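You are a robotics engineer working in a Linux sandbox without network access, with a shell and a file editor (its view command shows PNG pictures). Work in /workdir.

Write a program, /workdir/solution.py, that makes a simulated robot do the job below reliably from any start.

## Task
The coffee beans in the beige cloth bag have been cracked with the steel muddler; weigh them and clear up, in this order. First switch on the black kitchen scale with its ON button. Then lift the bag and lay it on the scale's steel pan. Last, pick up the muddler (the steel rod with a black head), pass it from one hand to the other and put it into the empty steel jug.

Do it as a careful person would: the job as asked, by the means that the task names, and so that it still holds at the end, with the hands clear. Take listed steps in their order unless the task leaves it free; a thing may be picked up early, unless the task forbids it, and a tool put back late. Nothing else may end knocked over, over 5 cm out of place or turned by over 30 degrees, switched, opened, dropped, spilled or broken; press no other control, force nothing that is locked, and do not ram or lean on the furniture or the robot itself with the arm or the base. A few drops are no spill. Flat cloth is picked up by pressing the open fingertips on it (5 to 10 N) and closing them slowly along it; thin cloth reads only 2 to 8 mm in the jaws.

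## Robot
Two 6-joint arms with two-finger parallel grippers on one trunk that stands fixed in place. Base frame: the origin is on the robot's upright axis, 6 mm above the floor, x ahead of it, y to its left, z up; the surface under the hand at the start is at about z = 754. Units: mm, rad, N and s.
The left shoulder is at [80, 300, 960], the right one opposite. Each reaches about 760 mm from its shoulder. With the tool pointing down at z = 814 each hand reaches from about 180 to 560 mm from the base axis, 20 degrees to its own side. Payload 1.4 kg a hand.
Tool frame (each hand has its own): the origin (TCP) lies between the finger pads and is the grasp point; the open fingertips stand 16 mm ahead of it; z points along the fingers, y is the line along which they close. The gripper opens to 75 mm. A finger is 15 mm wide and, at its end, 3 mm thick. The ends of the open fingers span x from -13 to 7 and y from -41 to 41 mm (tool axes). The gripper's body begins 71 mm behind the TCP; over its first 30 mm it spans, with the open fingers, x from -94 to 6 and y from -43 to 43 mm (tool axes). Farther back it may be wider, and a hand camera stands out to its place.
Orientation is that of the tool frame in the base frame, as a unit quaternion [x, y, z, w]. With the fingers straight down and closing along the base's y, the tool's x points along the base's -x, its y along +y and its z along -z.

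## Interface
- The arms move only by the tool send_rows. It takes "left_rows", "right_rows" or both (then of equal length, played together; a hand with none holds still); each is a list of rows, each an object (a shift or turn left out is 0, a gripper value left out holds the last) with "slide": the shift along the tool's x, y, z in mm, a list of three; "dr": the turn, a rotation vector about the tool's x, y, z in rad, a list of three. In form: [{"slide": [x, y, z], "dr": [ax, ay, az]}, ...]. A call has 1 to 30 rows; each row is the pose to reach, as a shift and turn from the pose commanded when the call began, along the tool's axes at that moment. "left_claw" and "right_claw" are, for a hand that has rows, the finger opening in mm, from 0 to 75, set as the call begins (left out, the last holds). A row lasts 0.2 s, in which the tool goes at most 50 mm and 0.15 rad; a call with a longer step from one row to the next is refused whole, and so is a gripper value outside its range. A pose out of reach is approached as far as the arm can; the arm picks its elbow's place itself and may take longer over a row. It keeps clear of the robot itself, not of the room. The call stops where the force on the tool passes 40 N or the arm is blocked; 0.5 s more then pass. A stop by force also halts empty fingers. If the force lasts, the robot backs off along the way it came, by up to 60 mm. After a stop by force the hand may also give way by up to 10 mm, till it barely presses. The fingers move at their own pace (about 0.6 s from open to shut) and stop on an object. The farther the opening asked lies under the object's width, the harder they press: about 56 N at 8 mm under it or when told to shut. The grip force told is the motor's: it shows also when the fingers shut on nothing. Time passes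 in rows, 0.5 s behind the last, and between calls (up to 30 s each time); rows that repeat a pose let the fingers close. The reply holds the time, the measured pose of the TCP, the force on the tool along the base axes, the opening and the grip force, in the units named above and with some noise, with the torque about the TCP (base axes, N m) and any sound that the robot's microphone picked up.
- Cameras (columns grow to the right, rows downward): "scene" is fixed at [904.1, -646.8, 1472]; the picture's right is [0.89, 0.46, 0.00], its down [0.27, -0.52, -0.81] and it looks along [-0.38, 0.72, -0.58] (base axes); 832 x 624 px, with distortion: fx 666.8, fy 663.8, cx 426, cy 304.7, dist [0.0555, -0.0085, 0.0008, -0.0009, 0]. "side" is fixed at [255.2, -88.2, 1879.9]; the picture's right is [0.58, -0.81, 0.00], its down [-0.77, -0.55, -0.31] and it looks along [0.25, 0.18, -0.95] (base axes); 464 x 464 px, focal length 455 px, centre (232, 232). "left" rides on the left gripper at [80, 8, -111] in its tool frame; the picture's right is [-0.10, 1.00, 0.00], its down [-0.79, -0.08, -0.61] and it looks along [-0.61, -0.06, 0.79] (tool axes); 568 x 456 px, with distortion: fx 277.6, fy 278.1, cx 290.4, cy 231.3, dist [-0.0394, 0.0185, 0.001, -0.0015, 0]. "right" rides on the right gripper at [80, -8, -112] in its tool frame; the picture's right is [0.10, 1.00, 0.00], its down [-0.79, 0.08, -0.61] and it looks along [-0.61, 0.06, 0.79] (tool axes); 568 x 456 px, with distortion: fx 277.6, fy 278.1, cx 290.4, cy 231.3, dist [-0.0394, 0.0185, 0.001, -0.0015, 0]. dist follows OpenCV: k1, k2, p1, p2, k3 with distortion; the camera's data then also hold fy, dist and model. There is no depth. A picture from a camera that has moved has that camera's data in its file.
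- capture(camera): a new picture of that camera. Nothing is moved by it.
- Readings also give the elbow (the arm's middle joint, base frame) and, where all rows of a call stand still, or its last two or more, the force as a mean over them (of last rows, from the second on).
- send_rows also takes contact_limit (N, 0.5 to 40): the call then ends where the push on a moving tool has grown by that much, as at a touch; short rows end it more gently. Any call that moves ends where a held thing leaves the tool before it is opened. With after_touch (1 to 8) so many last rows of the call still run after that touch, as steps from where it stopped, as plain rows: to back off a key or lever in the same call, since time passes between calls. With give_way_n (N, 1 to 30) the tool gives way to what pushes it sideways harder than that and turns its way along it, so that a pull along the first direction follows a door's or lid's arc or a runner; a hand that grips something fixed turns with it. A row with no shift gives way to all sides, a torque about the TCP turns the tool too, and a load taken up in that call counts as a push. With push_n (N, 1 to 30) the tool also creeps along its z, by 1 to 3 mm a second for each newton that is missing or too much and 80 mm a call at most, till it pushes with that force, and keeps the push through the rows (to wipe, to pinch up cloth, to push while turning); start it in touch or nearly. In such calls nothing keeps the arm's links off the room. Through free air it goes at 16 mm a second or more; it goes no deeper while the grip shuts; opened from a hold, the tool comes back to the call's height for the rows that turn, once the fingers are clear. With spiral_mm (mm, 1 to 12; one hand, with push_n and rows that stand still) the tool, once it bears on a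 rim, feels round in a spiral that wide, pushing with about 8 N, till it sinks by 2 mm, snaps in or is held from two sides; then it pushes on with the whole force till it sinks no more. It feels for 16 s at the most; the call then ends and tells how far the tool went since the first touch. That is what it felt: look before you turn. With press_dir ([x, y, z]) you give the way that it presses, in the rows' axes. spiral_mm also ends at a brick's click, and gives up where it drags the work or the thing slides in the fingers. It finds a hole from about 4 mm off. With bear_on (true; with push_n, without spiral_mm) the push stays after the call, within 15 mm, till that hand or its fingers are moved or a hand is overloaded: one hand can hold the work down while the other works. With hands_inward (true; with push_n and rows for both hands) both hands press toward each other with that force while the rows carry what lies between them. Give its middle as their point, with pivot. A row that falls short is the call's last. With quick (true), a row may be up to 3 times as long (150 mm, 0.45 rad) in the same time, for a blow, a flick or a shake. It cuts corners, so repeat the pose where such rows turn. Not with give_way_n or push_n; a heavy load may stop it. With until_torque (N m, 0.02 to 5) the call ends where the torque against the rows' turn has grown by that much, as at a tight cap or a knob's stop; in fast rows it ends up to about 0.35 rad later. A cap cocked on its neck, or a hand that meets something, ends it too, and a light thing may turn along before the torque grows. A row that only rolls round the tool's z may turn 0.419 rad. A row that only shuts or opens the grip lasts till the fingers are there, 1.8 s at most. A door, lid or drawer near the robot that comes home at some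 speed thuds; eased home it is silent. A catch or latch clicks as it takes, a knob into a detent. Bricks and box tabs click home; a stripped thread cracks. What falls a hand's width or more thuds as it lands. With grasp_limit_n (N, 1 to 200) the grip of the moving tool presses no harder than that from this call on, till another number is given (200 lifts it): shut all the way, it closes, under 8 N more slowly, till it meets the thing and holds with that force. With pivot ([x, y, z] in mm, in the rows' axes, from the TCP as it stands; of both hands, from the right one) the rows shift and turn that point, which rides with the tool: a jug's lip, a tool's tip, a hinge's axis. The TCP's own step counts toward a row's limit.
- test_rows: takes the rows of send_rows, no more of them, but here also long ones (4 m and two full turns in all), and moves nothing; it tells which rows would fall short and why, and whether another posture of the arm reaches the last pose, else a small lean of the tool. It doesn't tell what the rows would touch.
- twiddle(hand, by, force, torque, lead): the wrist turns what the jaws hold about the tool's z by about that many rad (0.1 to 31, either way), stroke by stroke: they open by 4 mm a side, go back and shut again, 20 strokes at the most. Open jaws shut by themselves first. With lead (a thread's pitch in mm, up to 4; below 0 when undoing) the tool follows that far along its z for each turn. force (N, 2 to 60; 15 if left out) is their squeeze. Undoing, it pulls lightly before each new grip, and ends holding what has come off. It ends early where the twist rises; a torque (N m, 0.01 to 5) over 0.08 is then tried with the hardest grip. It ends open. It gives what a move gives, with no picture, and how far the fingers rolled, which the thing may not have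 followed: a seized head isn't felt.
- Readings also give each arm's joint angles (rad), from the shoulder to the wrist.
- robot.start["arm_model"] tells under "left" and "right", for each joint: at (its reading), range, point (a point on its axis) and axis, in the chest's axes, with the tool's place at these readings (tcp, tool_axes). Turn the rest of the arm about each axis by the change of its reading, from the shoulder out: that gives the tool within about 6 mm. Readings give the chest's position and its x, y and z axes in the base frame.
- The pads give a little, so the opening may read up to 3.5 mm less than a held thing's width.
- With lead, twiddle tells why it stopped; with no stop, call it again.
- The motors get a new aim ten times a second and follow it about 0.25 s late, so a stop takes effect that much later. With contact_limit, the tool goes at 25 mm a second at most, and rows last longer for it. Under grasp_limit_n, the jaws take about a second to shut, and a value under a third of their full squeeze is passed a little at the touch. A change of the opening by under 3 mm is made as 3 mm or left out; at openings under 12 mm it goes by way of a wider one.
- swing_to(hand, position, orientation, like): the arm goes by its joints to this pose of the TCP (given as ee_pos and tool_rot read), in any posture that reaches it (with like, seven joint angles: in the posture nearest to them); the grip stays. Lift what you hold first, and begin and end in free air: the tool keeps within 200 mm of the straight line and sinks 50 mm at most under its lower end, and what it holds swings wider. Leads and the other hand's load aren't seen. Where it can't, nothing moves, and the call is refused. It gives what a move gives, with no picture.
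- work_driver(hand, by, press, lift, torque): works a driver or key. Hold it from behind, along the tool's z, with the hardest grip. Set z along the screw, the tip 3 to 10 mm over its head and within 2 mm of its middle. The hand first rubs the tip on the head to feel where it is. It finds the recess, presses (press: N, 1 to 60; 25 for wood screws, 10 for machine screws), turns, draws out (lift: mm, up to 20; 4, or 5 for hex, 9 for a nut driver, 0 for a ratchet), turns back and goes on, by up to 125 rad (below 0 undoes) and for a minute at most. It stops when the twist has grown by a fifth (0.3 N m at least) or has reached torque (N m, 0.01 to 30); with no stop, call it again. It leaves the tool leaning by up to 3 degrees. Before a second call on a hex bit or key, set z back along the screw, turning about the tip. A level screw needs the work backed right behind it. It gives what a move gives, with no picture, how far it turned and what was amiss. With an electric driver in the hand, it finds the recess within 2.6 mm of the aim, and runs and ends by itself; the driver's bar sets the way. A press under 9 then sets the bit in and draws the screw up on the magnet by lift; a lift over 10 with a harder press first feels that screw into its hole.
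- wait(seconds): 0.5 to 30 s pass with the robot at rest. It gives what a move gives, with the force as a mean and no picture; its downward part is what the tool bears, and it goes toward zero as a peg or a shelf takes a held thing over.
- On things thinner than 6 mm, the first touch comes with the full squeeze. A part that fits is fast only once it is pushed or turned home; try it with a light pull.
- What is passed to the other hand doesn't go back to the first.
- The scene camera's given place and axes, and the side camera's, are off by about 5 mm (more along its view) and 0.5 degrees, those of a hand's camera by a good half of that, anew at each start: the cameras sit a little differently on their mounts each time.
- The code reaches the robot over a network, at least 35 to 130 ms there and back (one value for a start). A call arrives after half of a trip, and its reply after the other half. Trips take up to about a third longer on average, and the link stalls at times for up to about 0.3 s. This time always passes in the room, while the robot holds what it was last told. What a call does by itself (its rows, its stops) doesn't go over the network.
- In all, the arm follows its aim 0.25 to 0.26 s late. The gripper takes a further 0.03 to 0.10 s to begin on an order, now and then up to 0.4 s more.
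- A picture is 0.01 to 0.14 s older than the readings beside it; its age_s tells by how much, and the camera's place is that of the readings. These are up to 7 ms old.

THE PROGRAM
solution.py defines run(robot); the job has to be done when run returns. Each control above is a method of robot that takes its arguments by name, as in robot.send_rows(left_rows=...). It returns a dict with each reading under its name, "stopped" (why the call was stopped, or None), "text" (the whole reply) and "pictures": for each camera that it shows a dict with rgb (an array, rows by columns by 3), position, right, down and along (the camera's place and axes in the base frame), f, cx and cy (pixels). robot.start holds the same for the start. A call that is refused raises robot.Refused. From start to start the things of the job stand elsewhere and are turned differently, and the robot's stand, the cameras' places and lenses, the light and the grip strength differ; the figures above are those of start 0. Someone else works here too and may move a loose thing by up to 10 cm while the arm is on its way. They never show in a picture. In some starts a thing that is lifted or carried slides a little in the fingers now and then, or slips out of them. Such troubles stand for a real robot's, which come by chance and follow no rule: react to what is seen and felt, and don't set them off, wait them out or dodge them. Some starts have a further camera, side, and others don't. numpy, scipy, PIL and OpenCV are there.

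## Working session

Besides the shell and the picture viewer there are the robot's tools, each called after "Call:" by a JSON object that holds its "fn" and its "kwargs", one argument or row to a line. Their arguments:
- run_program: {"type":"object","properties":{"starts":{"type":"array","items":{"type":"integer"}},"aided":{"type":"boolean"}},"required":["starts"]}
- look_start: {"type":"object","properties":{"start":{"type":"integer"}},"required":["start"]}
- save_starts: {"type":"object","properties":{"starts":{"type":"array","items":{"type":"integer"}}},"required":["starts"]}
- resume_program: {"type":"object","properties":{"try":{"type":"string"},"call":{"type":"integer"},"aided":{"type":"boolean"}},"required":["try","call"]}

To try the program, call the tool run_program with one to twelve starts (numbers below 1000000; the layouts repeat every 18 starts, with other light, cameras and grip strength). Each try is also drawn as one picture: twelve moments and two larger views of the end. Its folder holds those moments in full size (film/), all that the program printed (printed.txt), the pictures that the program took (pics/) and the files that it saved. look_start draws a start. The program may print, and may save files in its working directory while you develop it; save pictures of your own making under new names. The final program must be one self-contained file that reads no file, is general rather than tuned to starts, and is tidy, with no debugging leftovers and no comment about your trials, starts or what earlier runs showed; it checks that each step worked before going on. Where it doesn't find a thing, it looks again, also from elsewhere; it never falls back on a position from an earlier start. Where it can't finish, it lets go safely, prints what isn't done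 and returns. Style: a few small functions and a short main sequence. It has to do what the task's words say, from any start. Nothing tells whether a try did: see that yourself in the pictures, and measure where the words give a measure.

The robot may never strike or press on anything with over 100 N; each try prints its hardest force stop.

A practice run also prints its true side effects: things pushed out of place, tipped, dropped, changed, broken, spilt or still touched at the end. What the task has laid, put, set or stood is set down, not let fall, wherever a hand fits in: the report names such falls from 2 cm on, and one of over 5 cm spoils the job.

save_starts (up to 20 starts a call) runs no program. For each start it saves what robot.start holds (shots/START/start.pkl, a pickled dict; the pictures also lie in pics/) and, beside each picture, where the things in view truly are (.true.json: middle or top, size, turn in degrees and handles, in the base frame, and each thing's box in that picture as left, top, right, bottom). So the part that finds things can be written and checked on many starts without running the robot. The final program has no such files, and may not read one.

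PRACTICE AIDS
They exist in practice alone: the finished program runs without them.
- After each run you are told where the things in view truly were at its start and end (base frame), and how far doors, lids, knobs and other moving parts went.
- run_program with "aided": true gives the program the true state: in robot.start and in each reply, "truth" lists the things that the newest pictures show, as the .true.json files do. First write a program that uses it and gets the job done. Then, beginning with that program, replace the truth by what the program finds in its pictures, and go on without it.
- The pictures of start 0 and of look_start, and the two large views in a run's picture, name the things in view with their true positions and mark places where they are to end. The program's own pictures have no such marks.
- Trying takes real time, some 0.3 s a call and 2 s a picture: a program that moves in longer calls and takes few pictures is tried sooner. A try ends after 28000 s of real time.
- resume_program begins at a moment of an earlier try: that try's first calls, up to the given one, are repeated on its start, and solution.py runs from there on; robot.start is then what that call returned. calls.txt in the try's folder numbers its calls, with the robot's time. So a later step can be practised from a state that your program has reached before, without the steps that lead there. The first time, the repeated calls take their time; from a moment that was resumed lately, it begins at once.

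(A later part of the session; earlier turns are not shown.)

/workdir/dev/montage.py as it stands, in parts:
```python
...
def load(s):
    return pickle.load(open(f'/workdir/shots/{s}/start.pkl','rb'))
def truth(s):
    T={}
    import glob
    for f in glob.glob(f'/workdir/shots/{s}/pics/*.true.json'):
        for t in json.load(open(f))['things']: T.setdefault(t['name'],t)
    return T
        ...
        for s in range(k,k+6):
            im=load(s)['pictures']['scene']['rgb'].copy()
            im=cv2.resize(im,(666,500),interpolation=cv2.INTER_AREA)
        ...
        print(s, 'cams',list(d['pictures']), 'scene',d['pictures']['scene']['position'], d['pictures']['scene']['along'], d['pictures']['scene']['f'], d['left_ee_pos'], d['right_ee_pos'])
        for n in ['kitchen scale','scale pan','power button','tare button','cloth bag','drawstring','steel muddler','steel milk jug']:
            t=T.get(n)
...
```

View /workdir/out/scene_0.png

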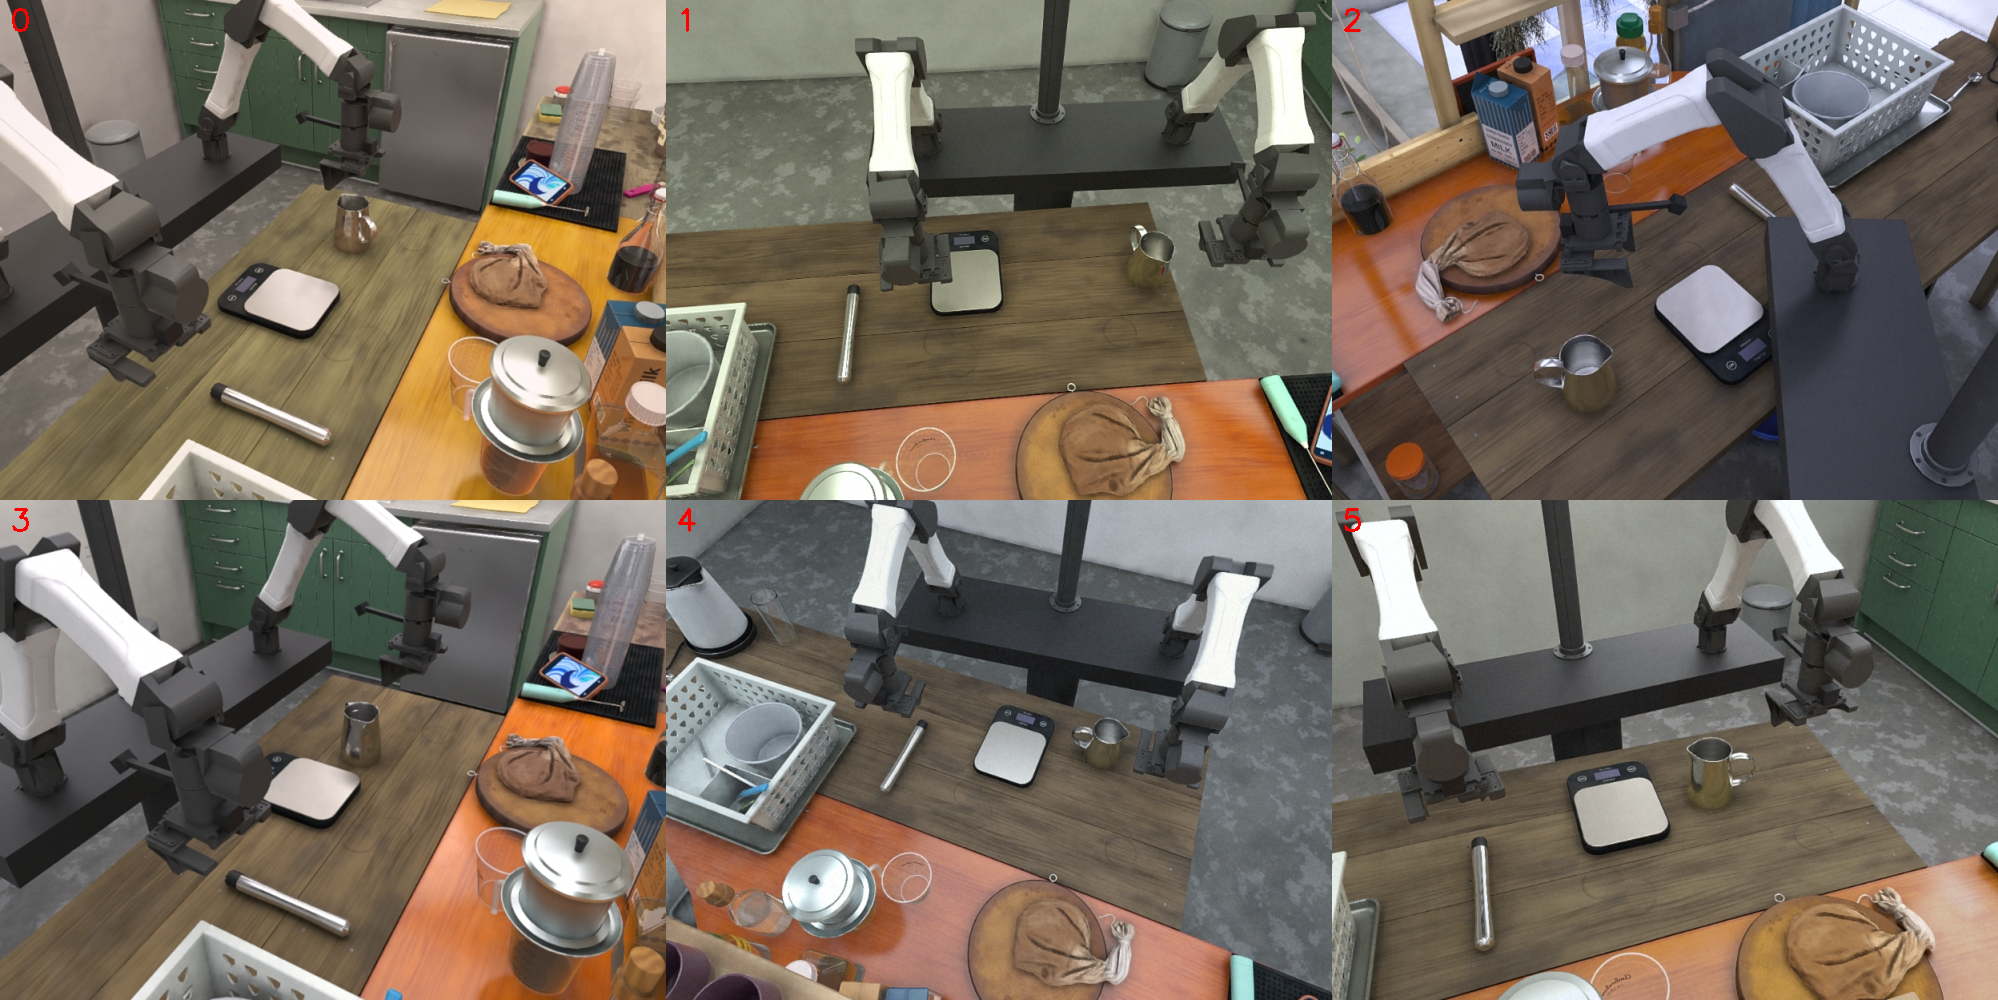

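View /workdir/out/scene_6.png

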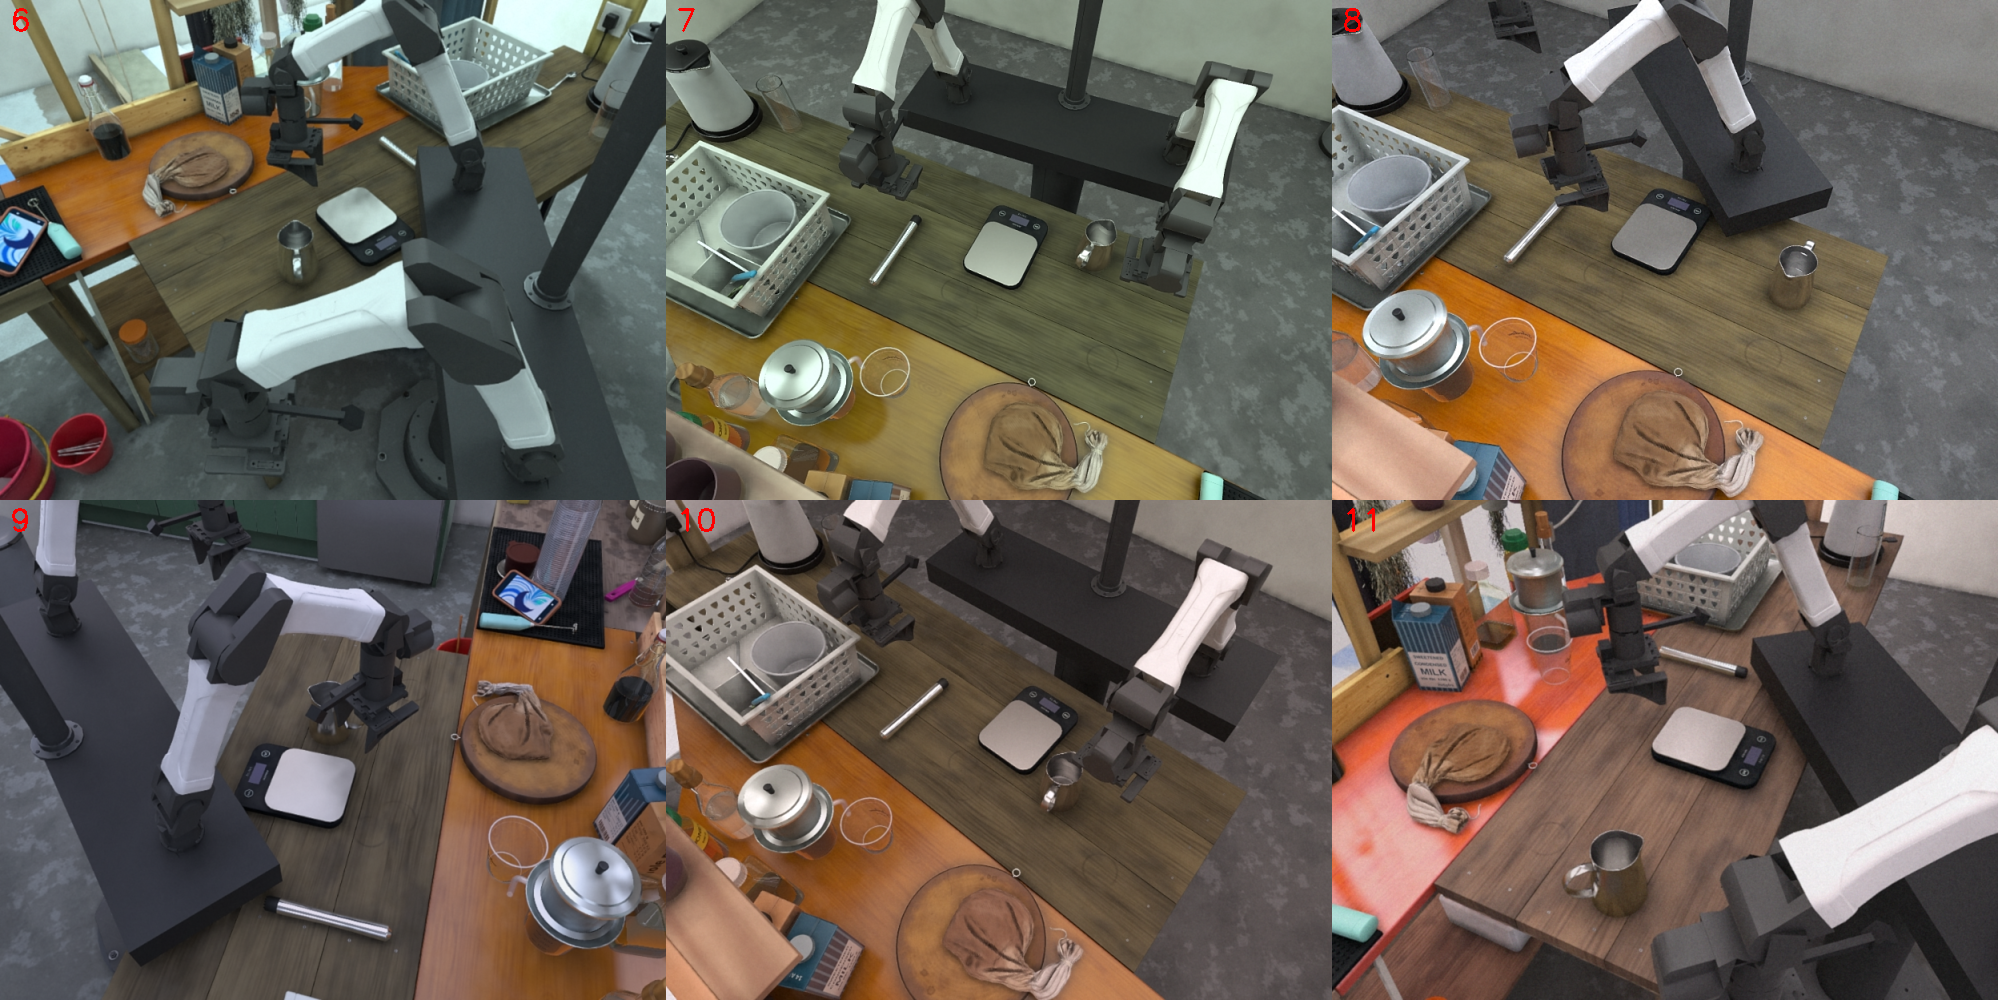

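View /workdir/out/scene_12.png

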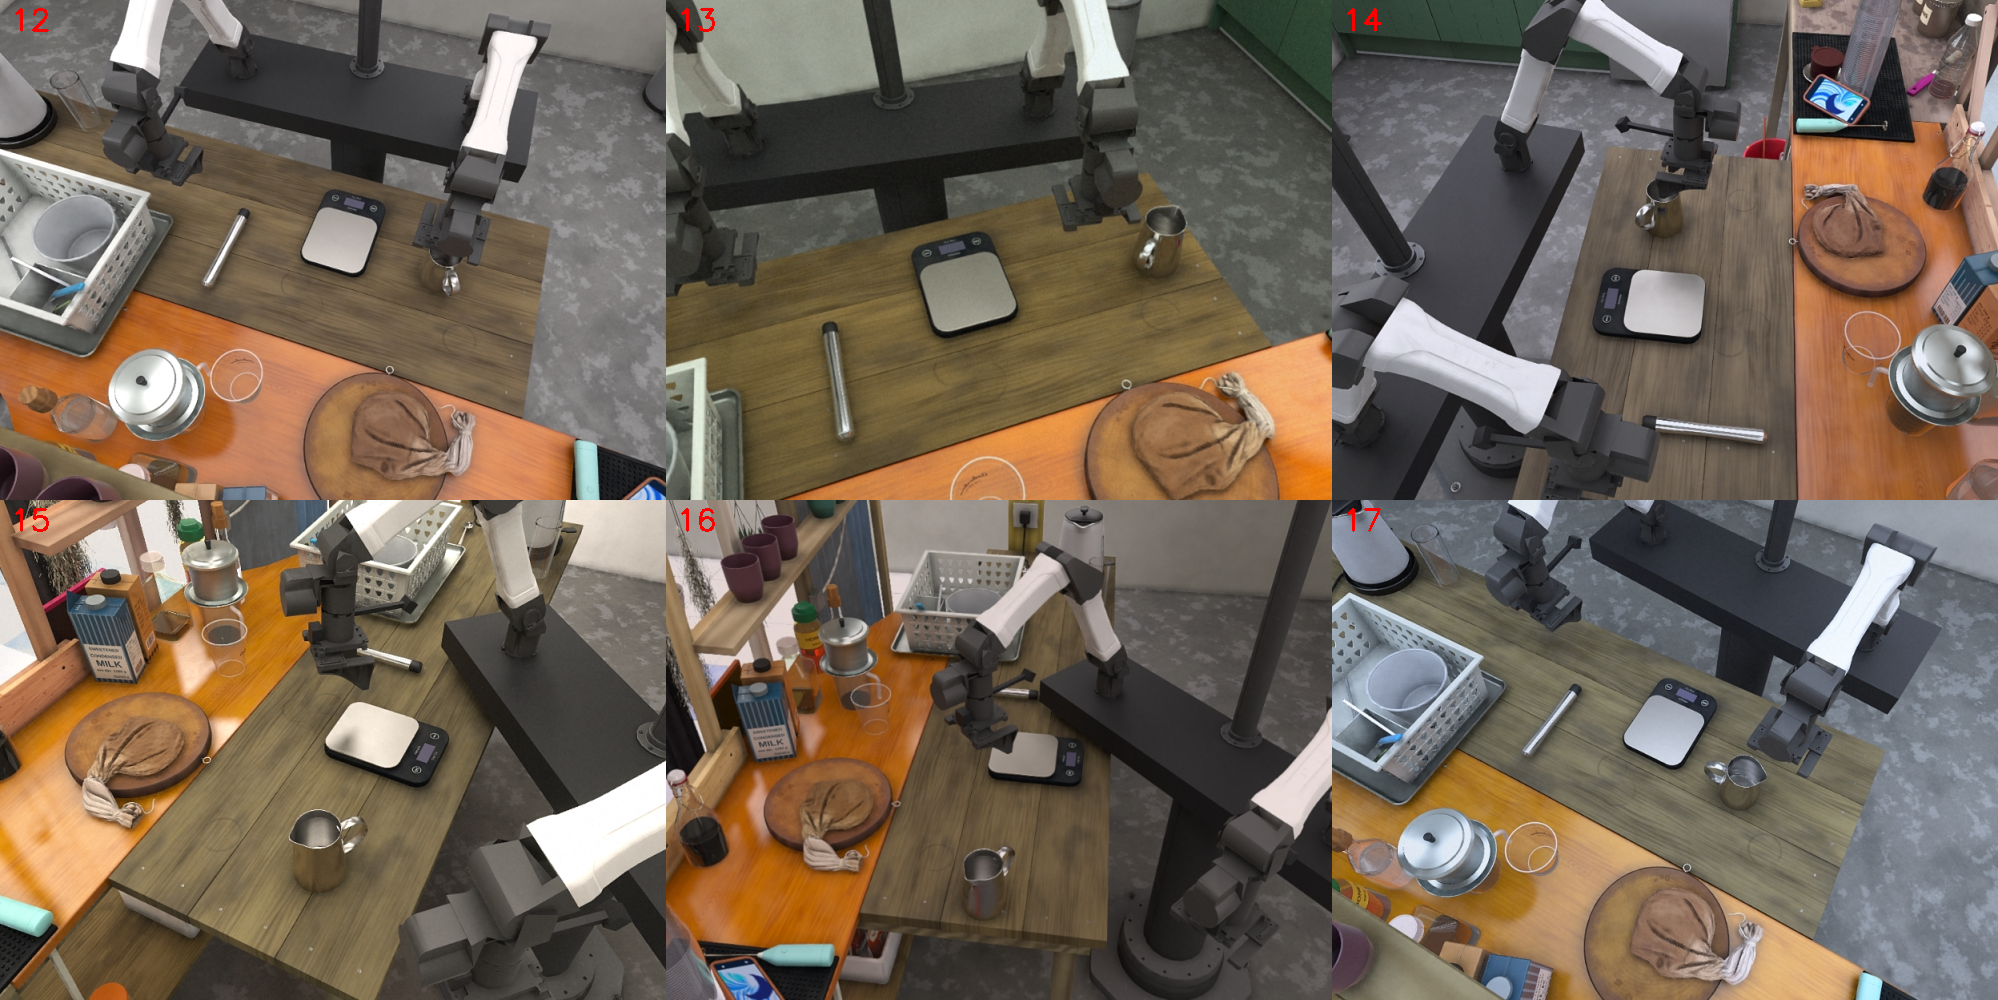

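```bash
cd /workdir; cat > dev/rel.py <<'E'
from montage import *
for s in range(18):
    T=truth(s); sc=T['kitchen scale']; a=np.radians(sc['yaw']+90); c=np.array(sc['centre'])
    R=np.array([[np.cos(a),-np.sin(a),0],[np.sin(a),np.cos(a),0],[0,0,1]])
    f=lambda p: np.round((np.array(p)-c)@R).astype(int).tolist()
    print(s,'base',f([0,0,c[2]])[:2],'yaw',sc['yaw']+90,'bag',f(T['cloth bag']['centre']),'mud',f(T['steel muddler']['centre']),'jug',f(T['steel milk jug']['centre']),'pow',f(T['power button']['centre']),'pan',f(T['scale pan']['top']), 
      'dL',int(np.linalg.norm(np.array(T['cloth bag']['centre'])[:2]-[60,300])),'dR',int(np.linalg.norm(np.array(T['cloth bag']['centre'])[:2]-[60,-300])),
      'jug dL',int(np.linalg.norm(np.array(T['steel milk jug']['centre'])[:2]-[60,300])),'dR',int(np.linalg.norm(np.array(T['steel milk jug']['centre'])[:2]-[60,-300])))
ims=[]
for s in range(18):
    im=load(s)['pictures']['side']['rgb'].copy()
    im=cv2.resize(im,(333,333),interpolation=cv2.INTER_AREA)
    cv2.putText(im,str(s),(10,30),0,1,(255,0,0),2); ims.append(im)
cv2.imwrite('/workdir/out/side.png',np.vstack([np.hstack(ims[i:i+6]) for i in (0,6,12)])[...,::-1])
E
cd dev; python3 rel.py; grep others ../out/layouts.txt | head -3
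```

```text
0 base [-430, 10] yaw 2.0 bag [395, 254, 19] mud [125, -239, 1] jug [62, 235, 43] pow [-77, 49, 5] pan [30, 0, 12] dL 756 dR 948 jug dL 427 dR 688
1 base [-345, 230] yaw 2.0 bag [396, 251, 18] mud [123, -240, 0] jug [21, 391, 43] pow [-77, 49, 4] pan [30, 0, 12] dL 725 dR 763 jug dL 325 dR 560
2 base [-362, -1] yaw -48.0 bag [396, 252, 19] mud [124, -241, 1] jug [54, 262, 43] pow [-78, 48, 5] pan [30, -1, 12] dL 940 dR 641 jug dL 599 dR 446
3 base [-360, 31] yaw 3.0 bag [394, 256, 18] mud [126, -240, 0] jug [41, 171, 43] pow [-78, 48, 4] pan [30, 0, 12] dL 681 dR 884 jug dL 360 dR 568
4 base [-394, -8] yaw -6.0 bag [395, 254, 19] mud [124, -240, 1] jug [-50, 190, 43] pow [-78, 48, 5] pan [30, 0, 12] dL 761 dR 891 jug dL 333 dR 551
5 base [-382, 9] yaw -5.0 bag [394, 253, 18] mud [123, -240, 0] jug [24, 191, 43] pow [-79, 48, 4] pan [29, 1, 12] dL 745 dR 875 jug dL 392 dR 573
6 base [-367, -81] yaw -52.0 bag [392, 257, 19] mud [128, -239, 1] jug [-34, 200, 43] pow [-78, 47, 5] pan [30, -1, 12] dL 964 dR 679 jug dL 534 dR 422
7 base [-411, -5] yaw -4.0 bag [393, 256, 19] mud [125, -240, 1] jug [-52, 200, 43] pow [-79, 48, 5] pan [30, 0, 12] dL 766 dR 911 jug dL 334 dR 571
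8 base [-439, -81] yaw 41.0 bag [393, 254, 18] mud [125, -240, 0] jug [-1, 303, 43] pow [-78, 48, 5] pan [30, -1, 12] dL 608 dR 1152 jug dL 277 dR 877
9 base [-389, -39] yaw -48.0 bag [395, 254, 18] mud [125, -241, 0] jug [44, 152, 43] pow [-78, 48, 4] pan [30, -1, 12] dL 967 dR 687 jug dL 617 dR 385
10 base [-375, -77] yaw -2.0 bag [394, 254, 19] mud [125, -241, 1] jug [104, 153, 43] pow [-78, 47, 5] pan [30, -1, 12] dL 720 dR 939 jug dL 434 dR 666
11 base [-384, -9] yaw -39.0 bag [394, 254, 19] mud [124, -241, 1] jug [25, 366, 43] pow [-78, 49, 5] pan [30, 0, 12] dL 919 dR 710 jug dL 560 dR 596
12 base [-389, -84] yaw -2.0 bag [393, 256, 19] mud [126, -240, 1] jug [53, 243, 43] pow [-78, 47, 5] pan [30, 0, 12] dL 734 dR 955 jug dL 393 dR 726
13 base [-431, -27] yaw 6.0 bag [393, 256, 18] mud [126, -239, 0] jug [67, 341, 43] pow [-78, 48, 4] pan [30, 1, 12] dL 733 dR 989 jug dL 414 dR 820
14 base [-425, -16] yaw 7.0 bag [396, 253, 19] mud [125, -240, 1] jug [-10, 205, 43] pow [-78, 48, 5] pan [30, 0, 12] dL 725 dR 982 jug dL 326 dR 656
15 base [-413, -89] yaw -42.0 bag [394, 254, 19] mud [123, -240, 1] jug [-21, 285, 43] pow [-78, 48, 5] pan [30, 0, 12] dL 966 dR 769 jug dL 558 dR 575
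16 base [-411, -11] yaw -46.0 bag [395, 254, 19] mud [125, -240, 1] jug [51, 386, 43] pow [-77, 48, 5] pan [30, 0, 12] dL 980 dR 696 jug dL 651 dR 598
17 base [-456, 17] yaw 7.0 bag [394, 254, 19] mud [125, -240, 1] jug [84, 192, 43] pow [-78, 48, 5] pan [30, -1, 12] dL 756 dR 989 jug dL 458 dR 706
    others [('grey plastic tub', [676.0, -499.0, 815.0]), ('dish rack', [719.0, -562.0, 827.0]), ('long steel spoon', [781.0, -482.0, 822.0]), ('steel drain tray', [721.0, -576.0, 762.0])]
    others [('milk frother', [694.0, 358.0, 773.0]), ('frother button', [709.0, 360.0, 786.0]), ('clear plastic cup', [756.0, -278.0, 800.0]), ('phone', [726.0, 443.0, 788.0]), ('brown pot lid', [697.0, 590.0, 817.0]), ('small brown pot', [700.0, 600.0, 790.0]), ('sealed cup sleeve', [777.0, 507.0, 933.0]), ('steel saucer', [700.0, 586.0, 764.0]), ('coffee drip filter', [836.0, -369.0, 916.0])]
    others [('clear plastic cup', [456.0, -615.0, 803.0]), ('round wooden board', [669.0, -443.0, 766.0]), ('filter plate', [439.0, -735.0, 875.0]), ('coffee drip filter', [439.0, -735.0, 919.0]), ('measuring jug', [431.0, -717.0, 812.0]), ('filter lid', [439.0, -735.0, 975.0])]
```

View /workdir/out/side.png

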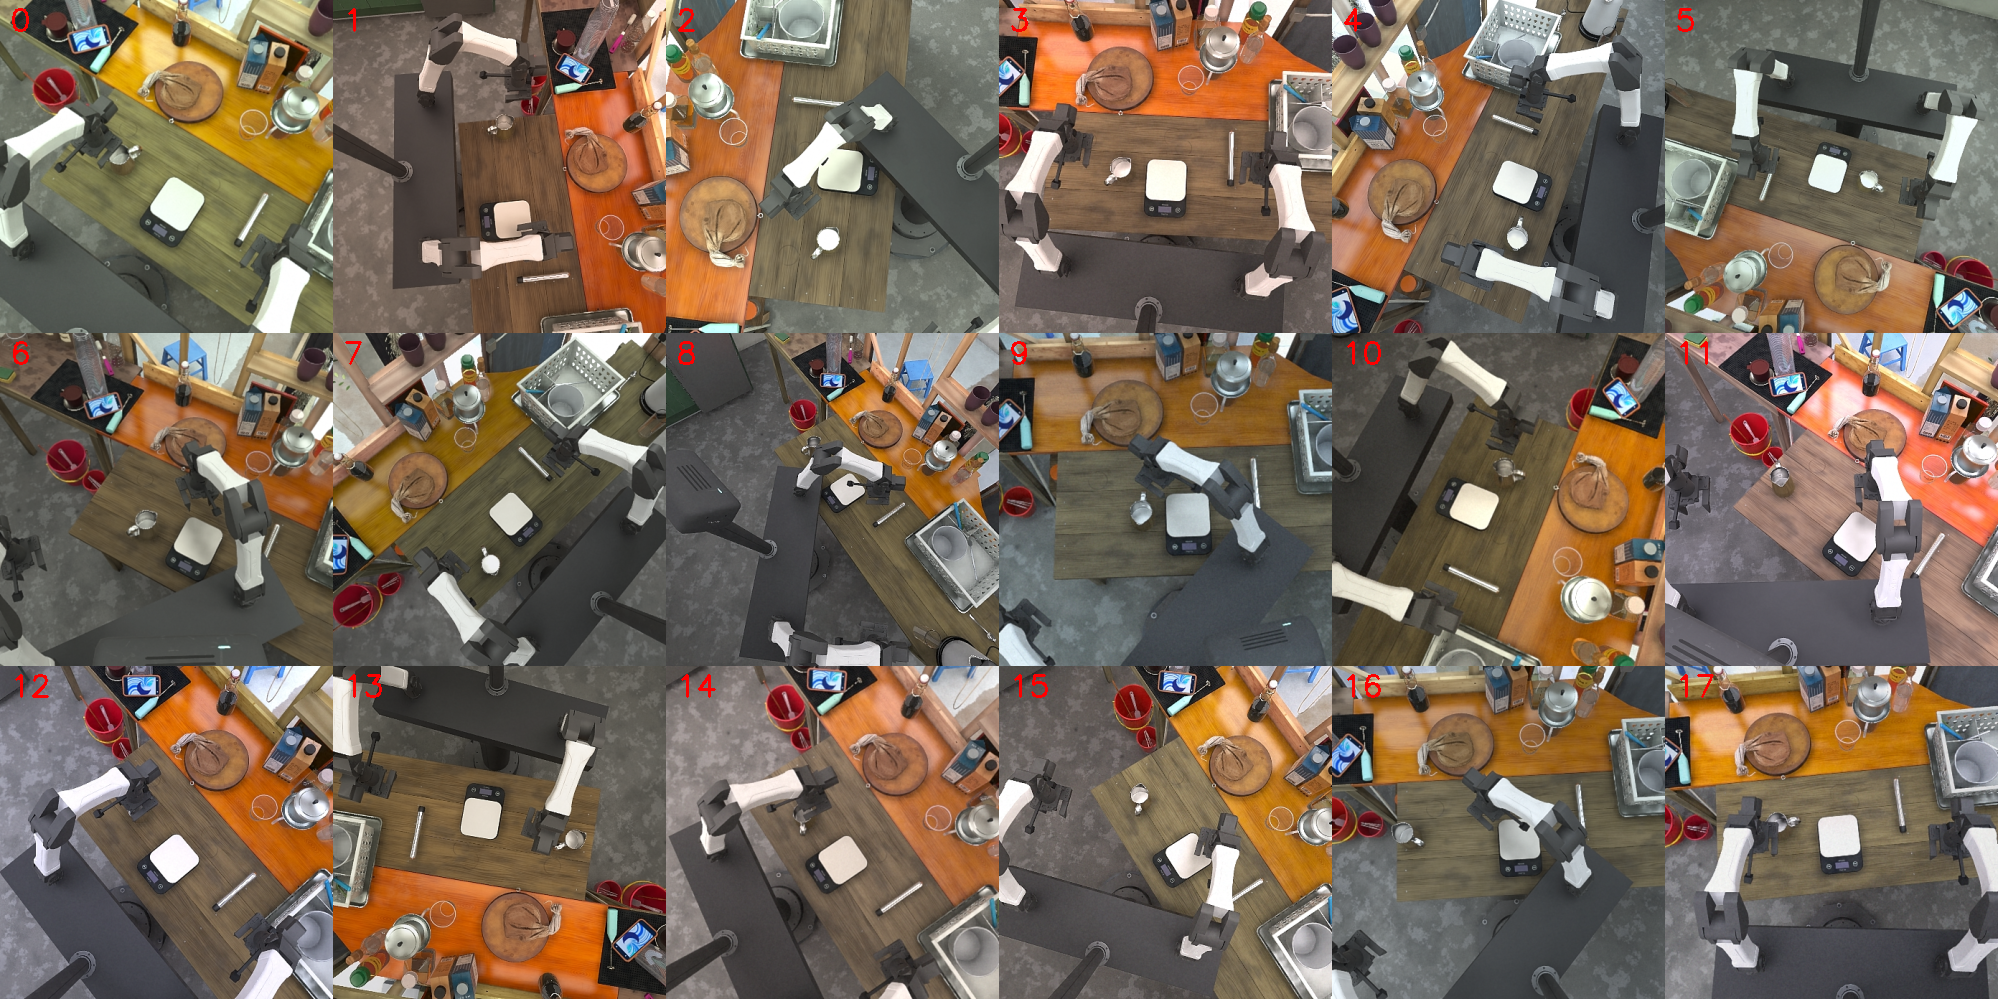

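Call:
{"fn": "save_starts", "kwargs": {
  "starts": [18,19,20,21,22,23,24,25,26,27,28,29,30,31,32,33,34,35]
}}

```text
shots/18: start.pkl, pics/000_scene.true.json, pics/000_right.true.json, pics/000_left.true.json, pics/000_side.true.json
shots/19: start.pkl, pics/000_scene.true.json, pics/000_right.true.json, pics/000_left.true.json, pics/000_side.true.json
shots/20: start.pkl, pics/000_scene.true.json, pics/000_right.true.json, pics/000_left.true.json, pics/000_side.true.json
shots/21: start.pkl, pics/000_scene.true.json, pics/000_right.true.json, pics/000_left.true.json, pics/000_side.true.json
shots/22: start.pkl, pics/000_scene.true.json, pics/000_right.true.json, pics/000_left.true.json, pics/000_side.true.json
shots/23: start.pkl, pics/000_scene.true.json, pics/000_right.true.json, pics/000_left.true.json, pics/000_side.true.json
shots/24: start.pkl, pics/000_scene.true.json, pics/000_right.true.json, pics/000_left.true.json, pics/000_side.true.json
shots/25: start.pkl, pics/000_scene.true.json, pics/000_right.true.json, pics/000_left.true.json, pics/000_side.true.json
shots/26: start.pkl, pics/000_scene.true.json, pics/000_right.true.json, pics/000_left.true.json, pics/000_side.true.json
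shots/27: start.pkl, pics/000_scene.true.json, pics/000_right.true.json, pics/000_left.true.json, pics/000_side.true.json
shots/28: start.pkl, pics/000_scene.true.json, pics/000_right.true.json, pics/000_left.true.json, pics/000_side.true.json
shots/29: start.pkl, pics/000_scene.true.json, pics/000_right.true.json, pics/000_left.true.json, pics/000_side.true.json
shots/30: start.pkl, pics/000_scene.true.json, pics/000_right.true.json, pics/000_left.true.json, pics/000_side.true.json
shots/31: start.pkl, pics/000_scene.true.json, pics/000_right.true.json, pics/000_left.true.json, pics/000_side.true.json
shots/32: start.pkl, pics/000_scene.true.json, pics/000_right.true.json, pics/000_left.true.json, pics/000_side.true.json
shots/33: start.pkl, pics/000_scene.true.json, pics/000_right.true.json, pics/000_left.true.json, pics/000_side.true.json
shots/34: start.pkl, pics/000_scene.true.json, pics/000_right.true.json, pics/000_left.true.json, pics/000_side.true.json
shots/35: start.pkl, pics/000_scene.true.json, pics/000_right.true.json, pics/000_left.true.json, pics/000_side.true.json
```

```bash
cd /workdir/dev; cat > geo.py <<'E'
import numpy as np, cv2
def project(cam, P):
    P=np.asarray(P,float); d=P-np.asarray(cam['position'])
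    z=d@np.asarray(cam['along']); x=d@np.asarray(cam['right'])/z; y=d@np.asarray(cam['down'])/z
    k1,k2,p1,p2,k3=cam.get('dist',np.zeros(5)); r2=x*x+y*y; s=1+r2*(k1+r2*(k2+r2*k3))
    u=x*s+2*p1*x*y+p2*(r2+2*x*x); v=y*s+p1*(r2+2*y*y)+2*p2*x*y
    return np.stack([cam['f']*u+cam['cx'],cam.get('fy',cam['f'])*v+cam['cy']],-1)
def ortho(cam, c, yaw, half, res, z):
    n=int(2*half/res); g=(np.arange(n)-n/2+.5)*res
    a,b=np.meshgrid(-g,-g,indexing='ij')  # up = +x, left = +y
    P=np.stack([c[0]+a*np.cos(yaw)-b*np.sin(yaw),c[1]+a*np.sin(yaw)+b*np.cos(yaw),np.full_like(a,z)],-1)
    uv=project(cam,P).astype(np.float32)
    return cv2.remap(cam['rgb'],uv[...,0],uv[...,1],cv2.INTER_CUBIC)
E
cat > zoom.py <<'E'
from montage import *; from geo import *
for s in range(18,36):
    d=load(s); T=truth(s); T0=truth(s-18)
    print(s,list(d['pictures']),d['pictures']['scene']['position'],load(s-18)['pictures']['scene']['position'],T['kitchen scale']['centre'],T0['kitchen scale']['centre'],T['steel milk jug']['centre'],T0['steel milk jug']['centre'])
ims=[]
for s in (1,12,17):
    d=load(s);T=truth(s);a=np.radians(T['kitchen scale']['yaw']+90)
    ims.append(ortho(d['pictures']['scene'],T['cloth bag']['centre'],a,150,.5,T['cloth bag']['centre'][2]+5))
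im2=[]
for s in (13,5,14):
    d=load(s);T=truth(s);a=np.radians(T['kitchen scale']['yaw']+90)
    im2.append(ortho(d['pictures']['scene'],T['kitchen scale']['centre'],a,150,.5,T['power button']['centre'][2]+2))
cv2.imwrite('../out/z.png',np.vstack([np.hstack(ims),np.hstack(im2)])[...,::-1])
E
python3 zoom.py
```

```text
18 ['scene', 'right', 'left', 'side'] [1047.1 -959.9 1581.1] [ 904.1 -646.8 1472. ] [430.0, 5.0, 766.0] [430.0, 5.0, 766.0] [484.0, 242.0, 809.0] [484.0, 242.0, 809.0]
19 ['scene', 'right', 'left', 'side'] [1004.4   25.6 1650.6] [ 953.1 -169.6 1698.4] [353.0, -218.0, 763.0] [353.0, -218.0, 763.0] [360.0, 173.0, 806.0] [360.0, 173.0, 806.0]
20 ['scene', 'right', 'left', 'side'] [ 617.3  510.4 1571. ] [ 299.9  394.7 1742.6] [243.0, -268.0, 765.0] [243.0, -268.0, 765.0] [474.0, -133.0, 808.0] [474.0, -133.0, 808.0]
21 ['scene', 'right', 'left', 'side'] [ 990.2  590.7 1942.4] [ 848.9 -662.  1436.3] [361.0, -12.0, 773.0] [361.0, -12.0, 773.0] [393.0, 161.0, 816.0] [393.0, 161.0, 816.0]
22 ['scene', 'right', 'left', 'side'] [1053.7  208.4 1617.7] [ 961.6   97.3 1722. ] [393.0, -33.0, 774.0] [393.0, -33.0, 774.0] [363.0, 161.0, 817.0] [363.0, 161.0, 817.0]
23 ['scene', 'right', 'left', 'side'] [ 935.6   63.  1722.3] [1128.2 -245.9 1489.1] [380.0, -42.0, 768.0] [380.0, -42.0, 768.0] [421.0, 146.0, 811.0] [421.0, 146.0, 811.0]
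24 ['scene', 'right', 'left', 'side'] [ 210.7  471.7 1676.8] [ 308.9  551.1 1591.6] [290.0, -239.0, 777.0] [290.0, -239.0, 777.0] [426.0, -89.0, 820.0] [426.0, -89.0, 820.0]
25 ['scene', 'right', 'left', 'side'] [ 702.8 -604.1 1618.8] [ 941.8  178.1 1726.7] [410.0, -24.0, 766.0] [410.0, -24.0, 766.0] [372.0, 179.0, 809.0] [372.0, 179.0, 809.0]
26 ['scene', 'right', 'left', 'side'] [ 728.7  987.4 1674.9] [ 522.5 1059.1 1675. ] [278.0, 349.0, 777.0] [278.0, 349.0, 777.0] [78.0, 577.0, 820.0] [78.0, 577.0, 820.0]
27 ['scene', 'right', 'left', 'side'] [ 549.8  595.7 1490.6] [  11.7 -812.  1676.9] [289.0, -263.0, 769.0] [289.0, -263.0, 769.0] [431.0, -194.0, 812.0] [431.0, -194.0, 812.0]
28 ['scene', 'right', 'left', 'side'] [1024.2 -179.4 1696.9] [ 907.   401.2 1702.9] [377.0, 64.0, 772.0] [377.0, 64.0, 772.0] [486.0, 213.0, 815.0] [486.0, 213.0, 815.0]
29 ['scene', 'right', 'left', 'side'] [ 472.9  509.  1609.9] [ 584.9  537.9 1553.6] [304.0, -234.0, 766.0] [304.0, -234.0, 766.0] [554.0, 35.0, 809.0] [554.0, 35.0, 809.0]
30 ['scene', 'right', 'left', 'side'] [-505.9  580.2 1681.5] [ 954.8  233.8 1730.5] [392.0, 70.0, 762.0] [392.0, 70.0, 762.0] [453.0, 311.0, 805.0] [453.0, 311.0, 805.0]
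31 ['scene', 'right', 'left', 'side'] [ 952.3  493.4 1656. ] [1097.3   17.3 1642.5] [426.0, 72.0, 782.0] [426.0, 72.0, 782.0] [457.0, 418.0, 825.0] [457.0, 418.0, 825.0]
32 ['scene', 'right', 'left', 'side'] [ 987.7 -597.5 1467. ] [ 602.9 -518.6 1748.1] [420.0, 68.0, 772.0] [420.0, 68.0, 772.0] [385.0, 270.0, 815.0] [385.0, 270.0, 815.0]
33 ['scene', 'right', 'left', 'side'] [1147.8 -525.9 1526.8] [ 666.3  518.9 1570.4] [366.0, -210.0, 770.0] [366.0, -210.0, 770.0] [541.0, 16.0, 813.0] [541.0, 16.0, 813.0]
34 ['scene', 'right', 'left', 'side'] [ 387.   731.  1926.6] [1070.1  566.7 1819.3] [293.0, -288.0, 778.0] [293.0, -288.0, 778.0] [606.0, -56.0, 821.0] [606.0, -56.0, 821.0]
35 ['scene', 'right', 'left', 'side'] [1166.   376.5 1546.1] [ 926.7  380.  1746.8] [455.0, 39.0, 779.0] [455.0, 39.0, 779.0] [515.0, 240.0, 822.0] [515.0, 240.0, 822.0]
```

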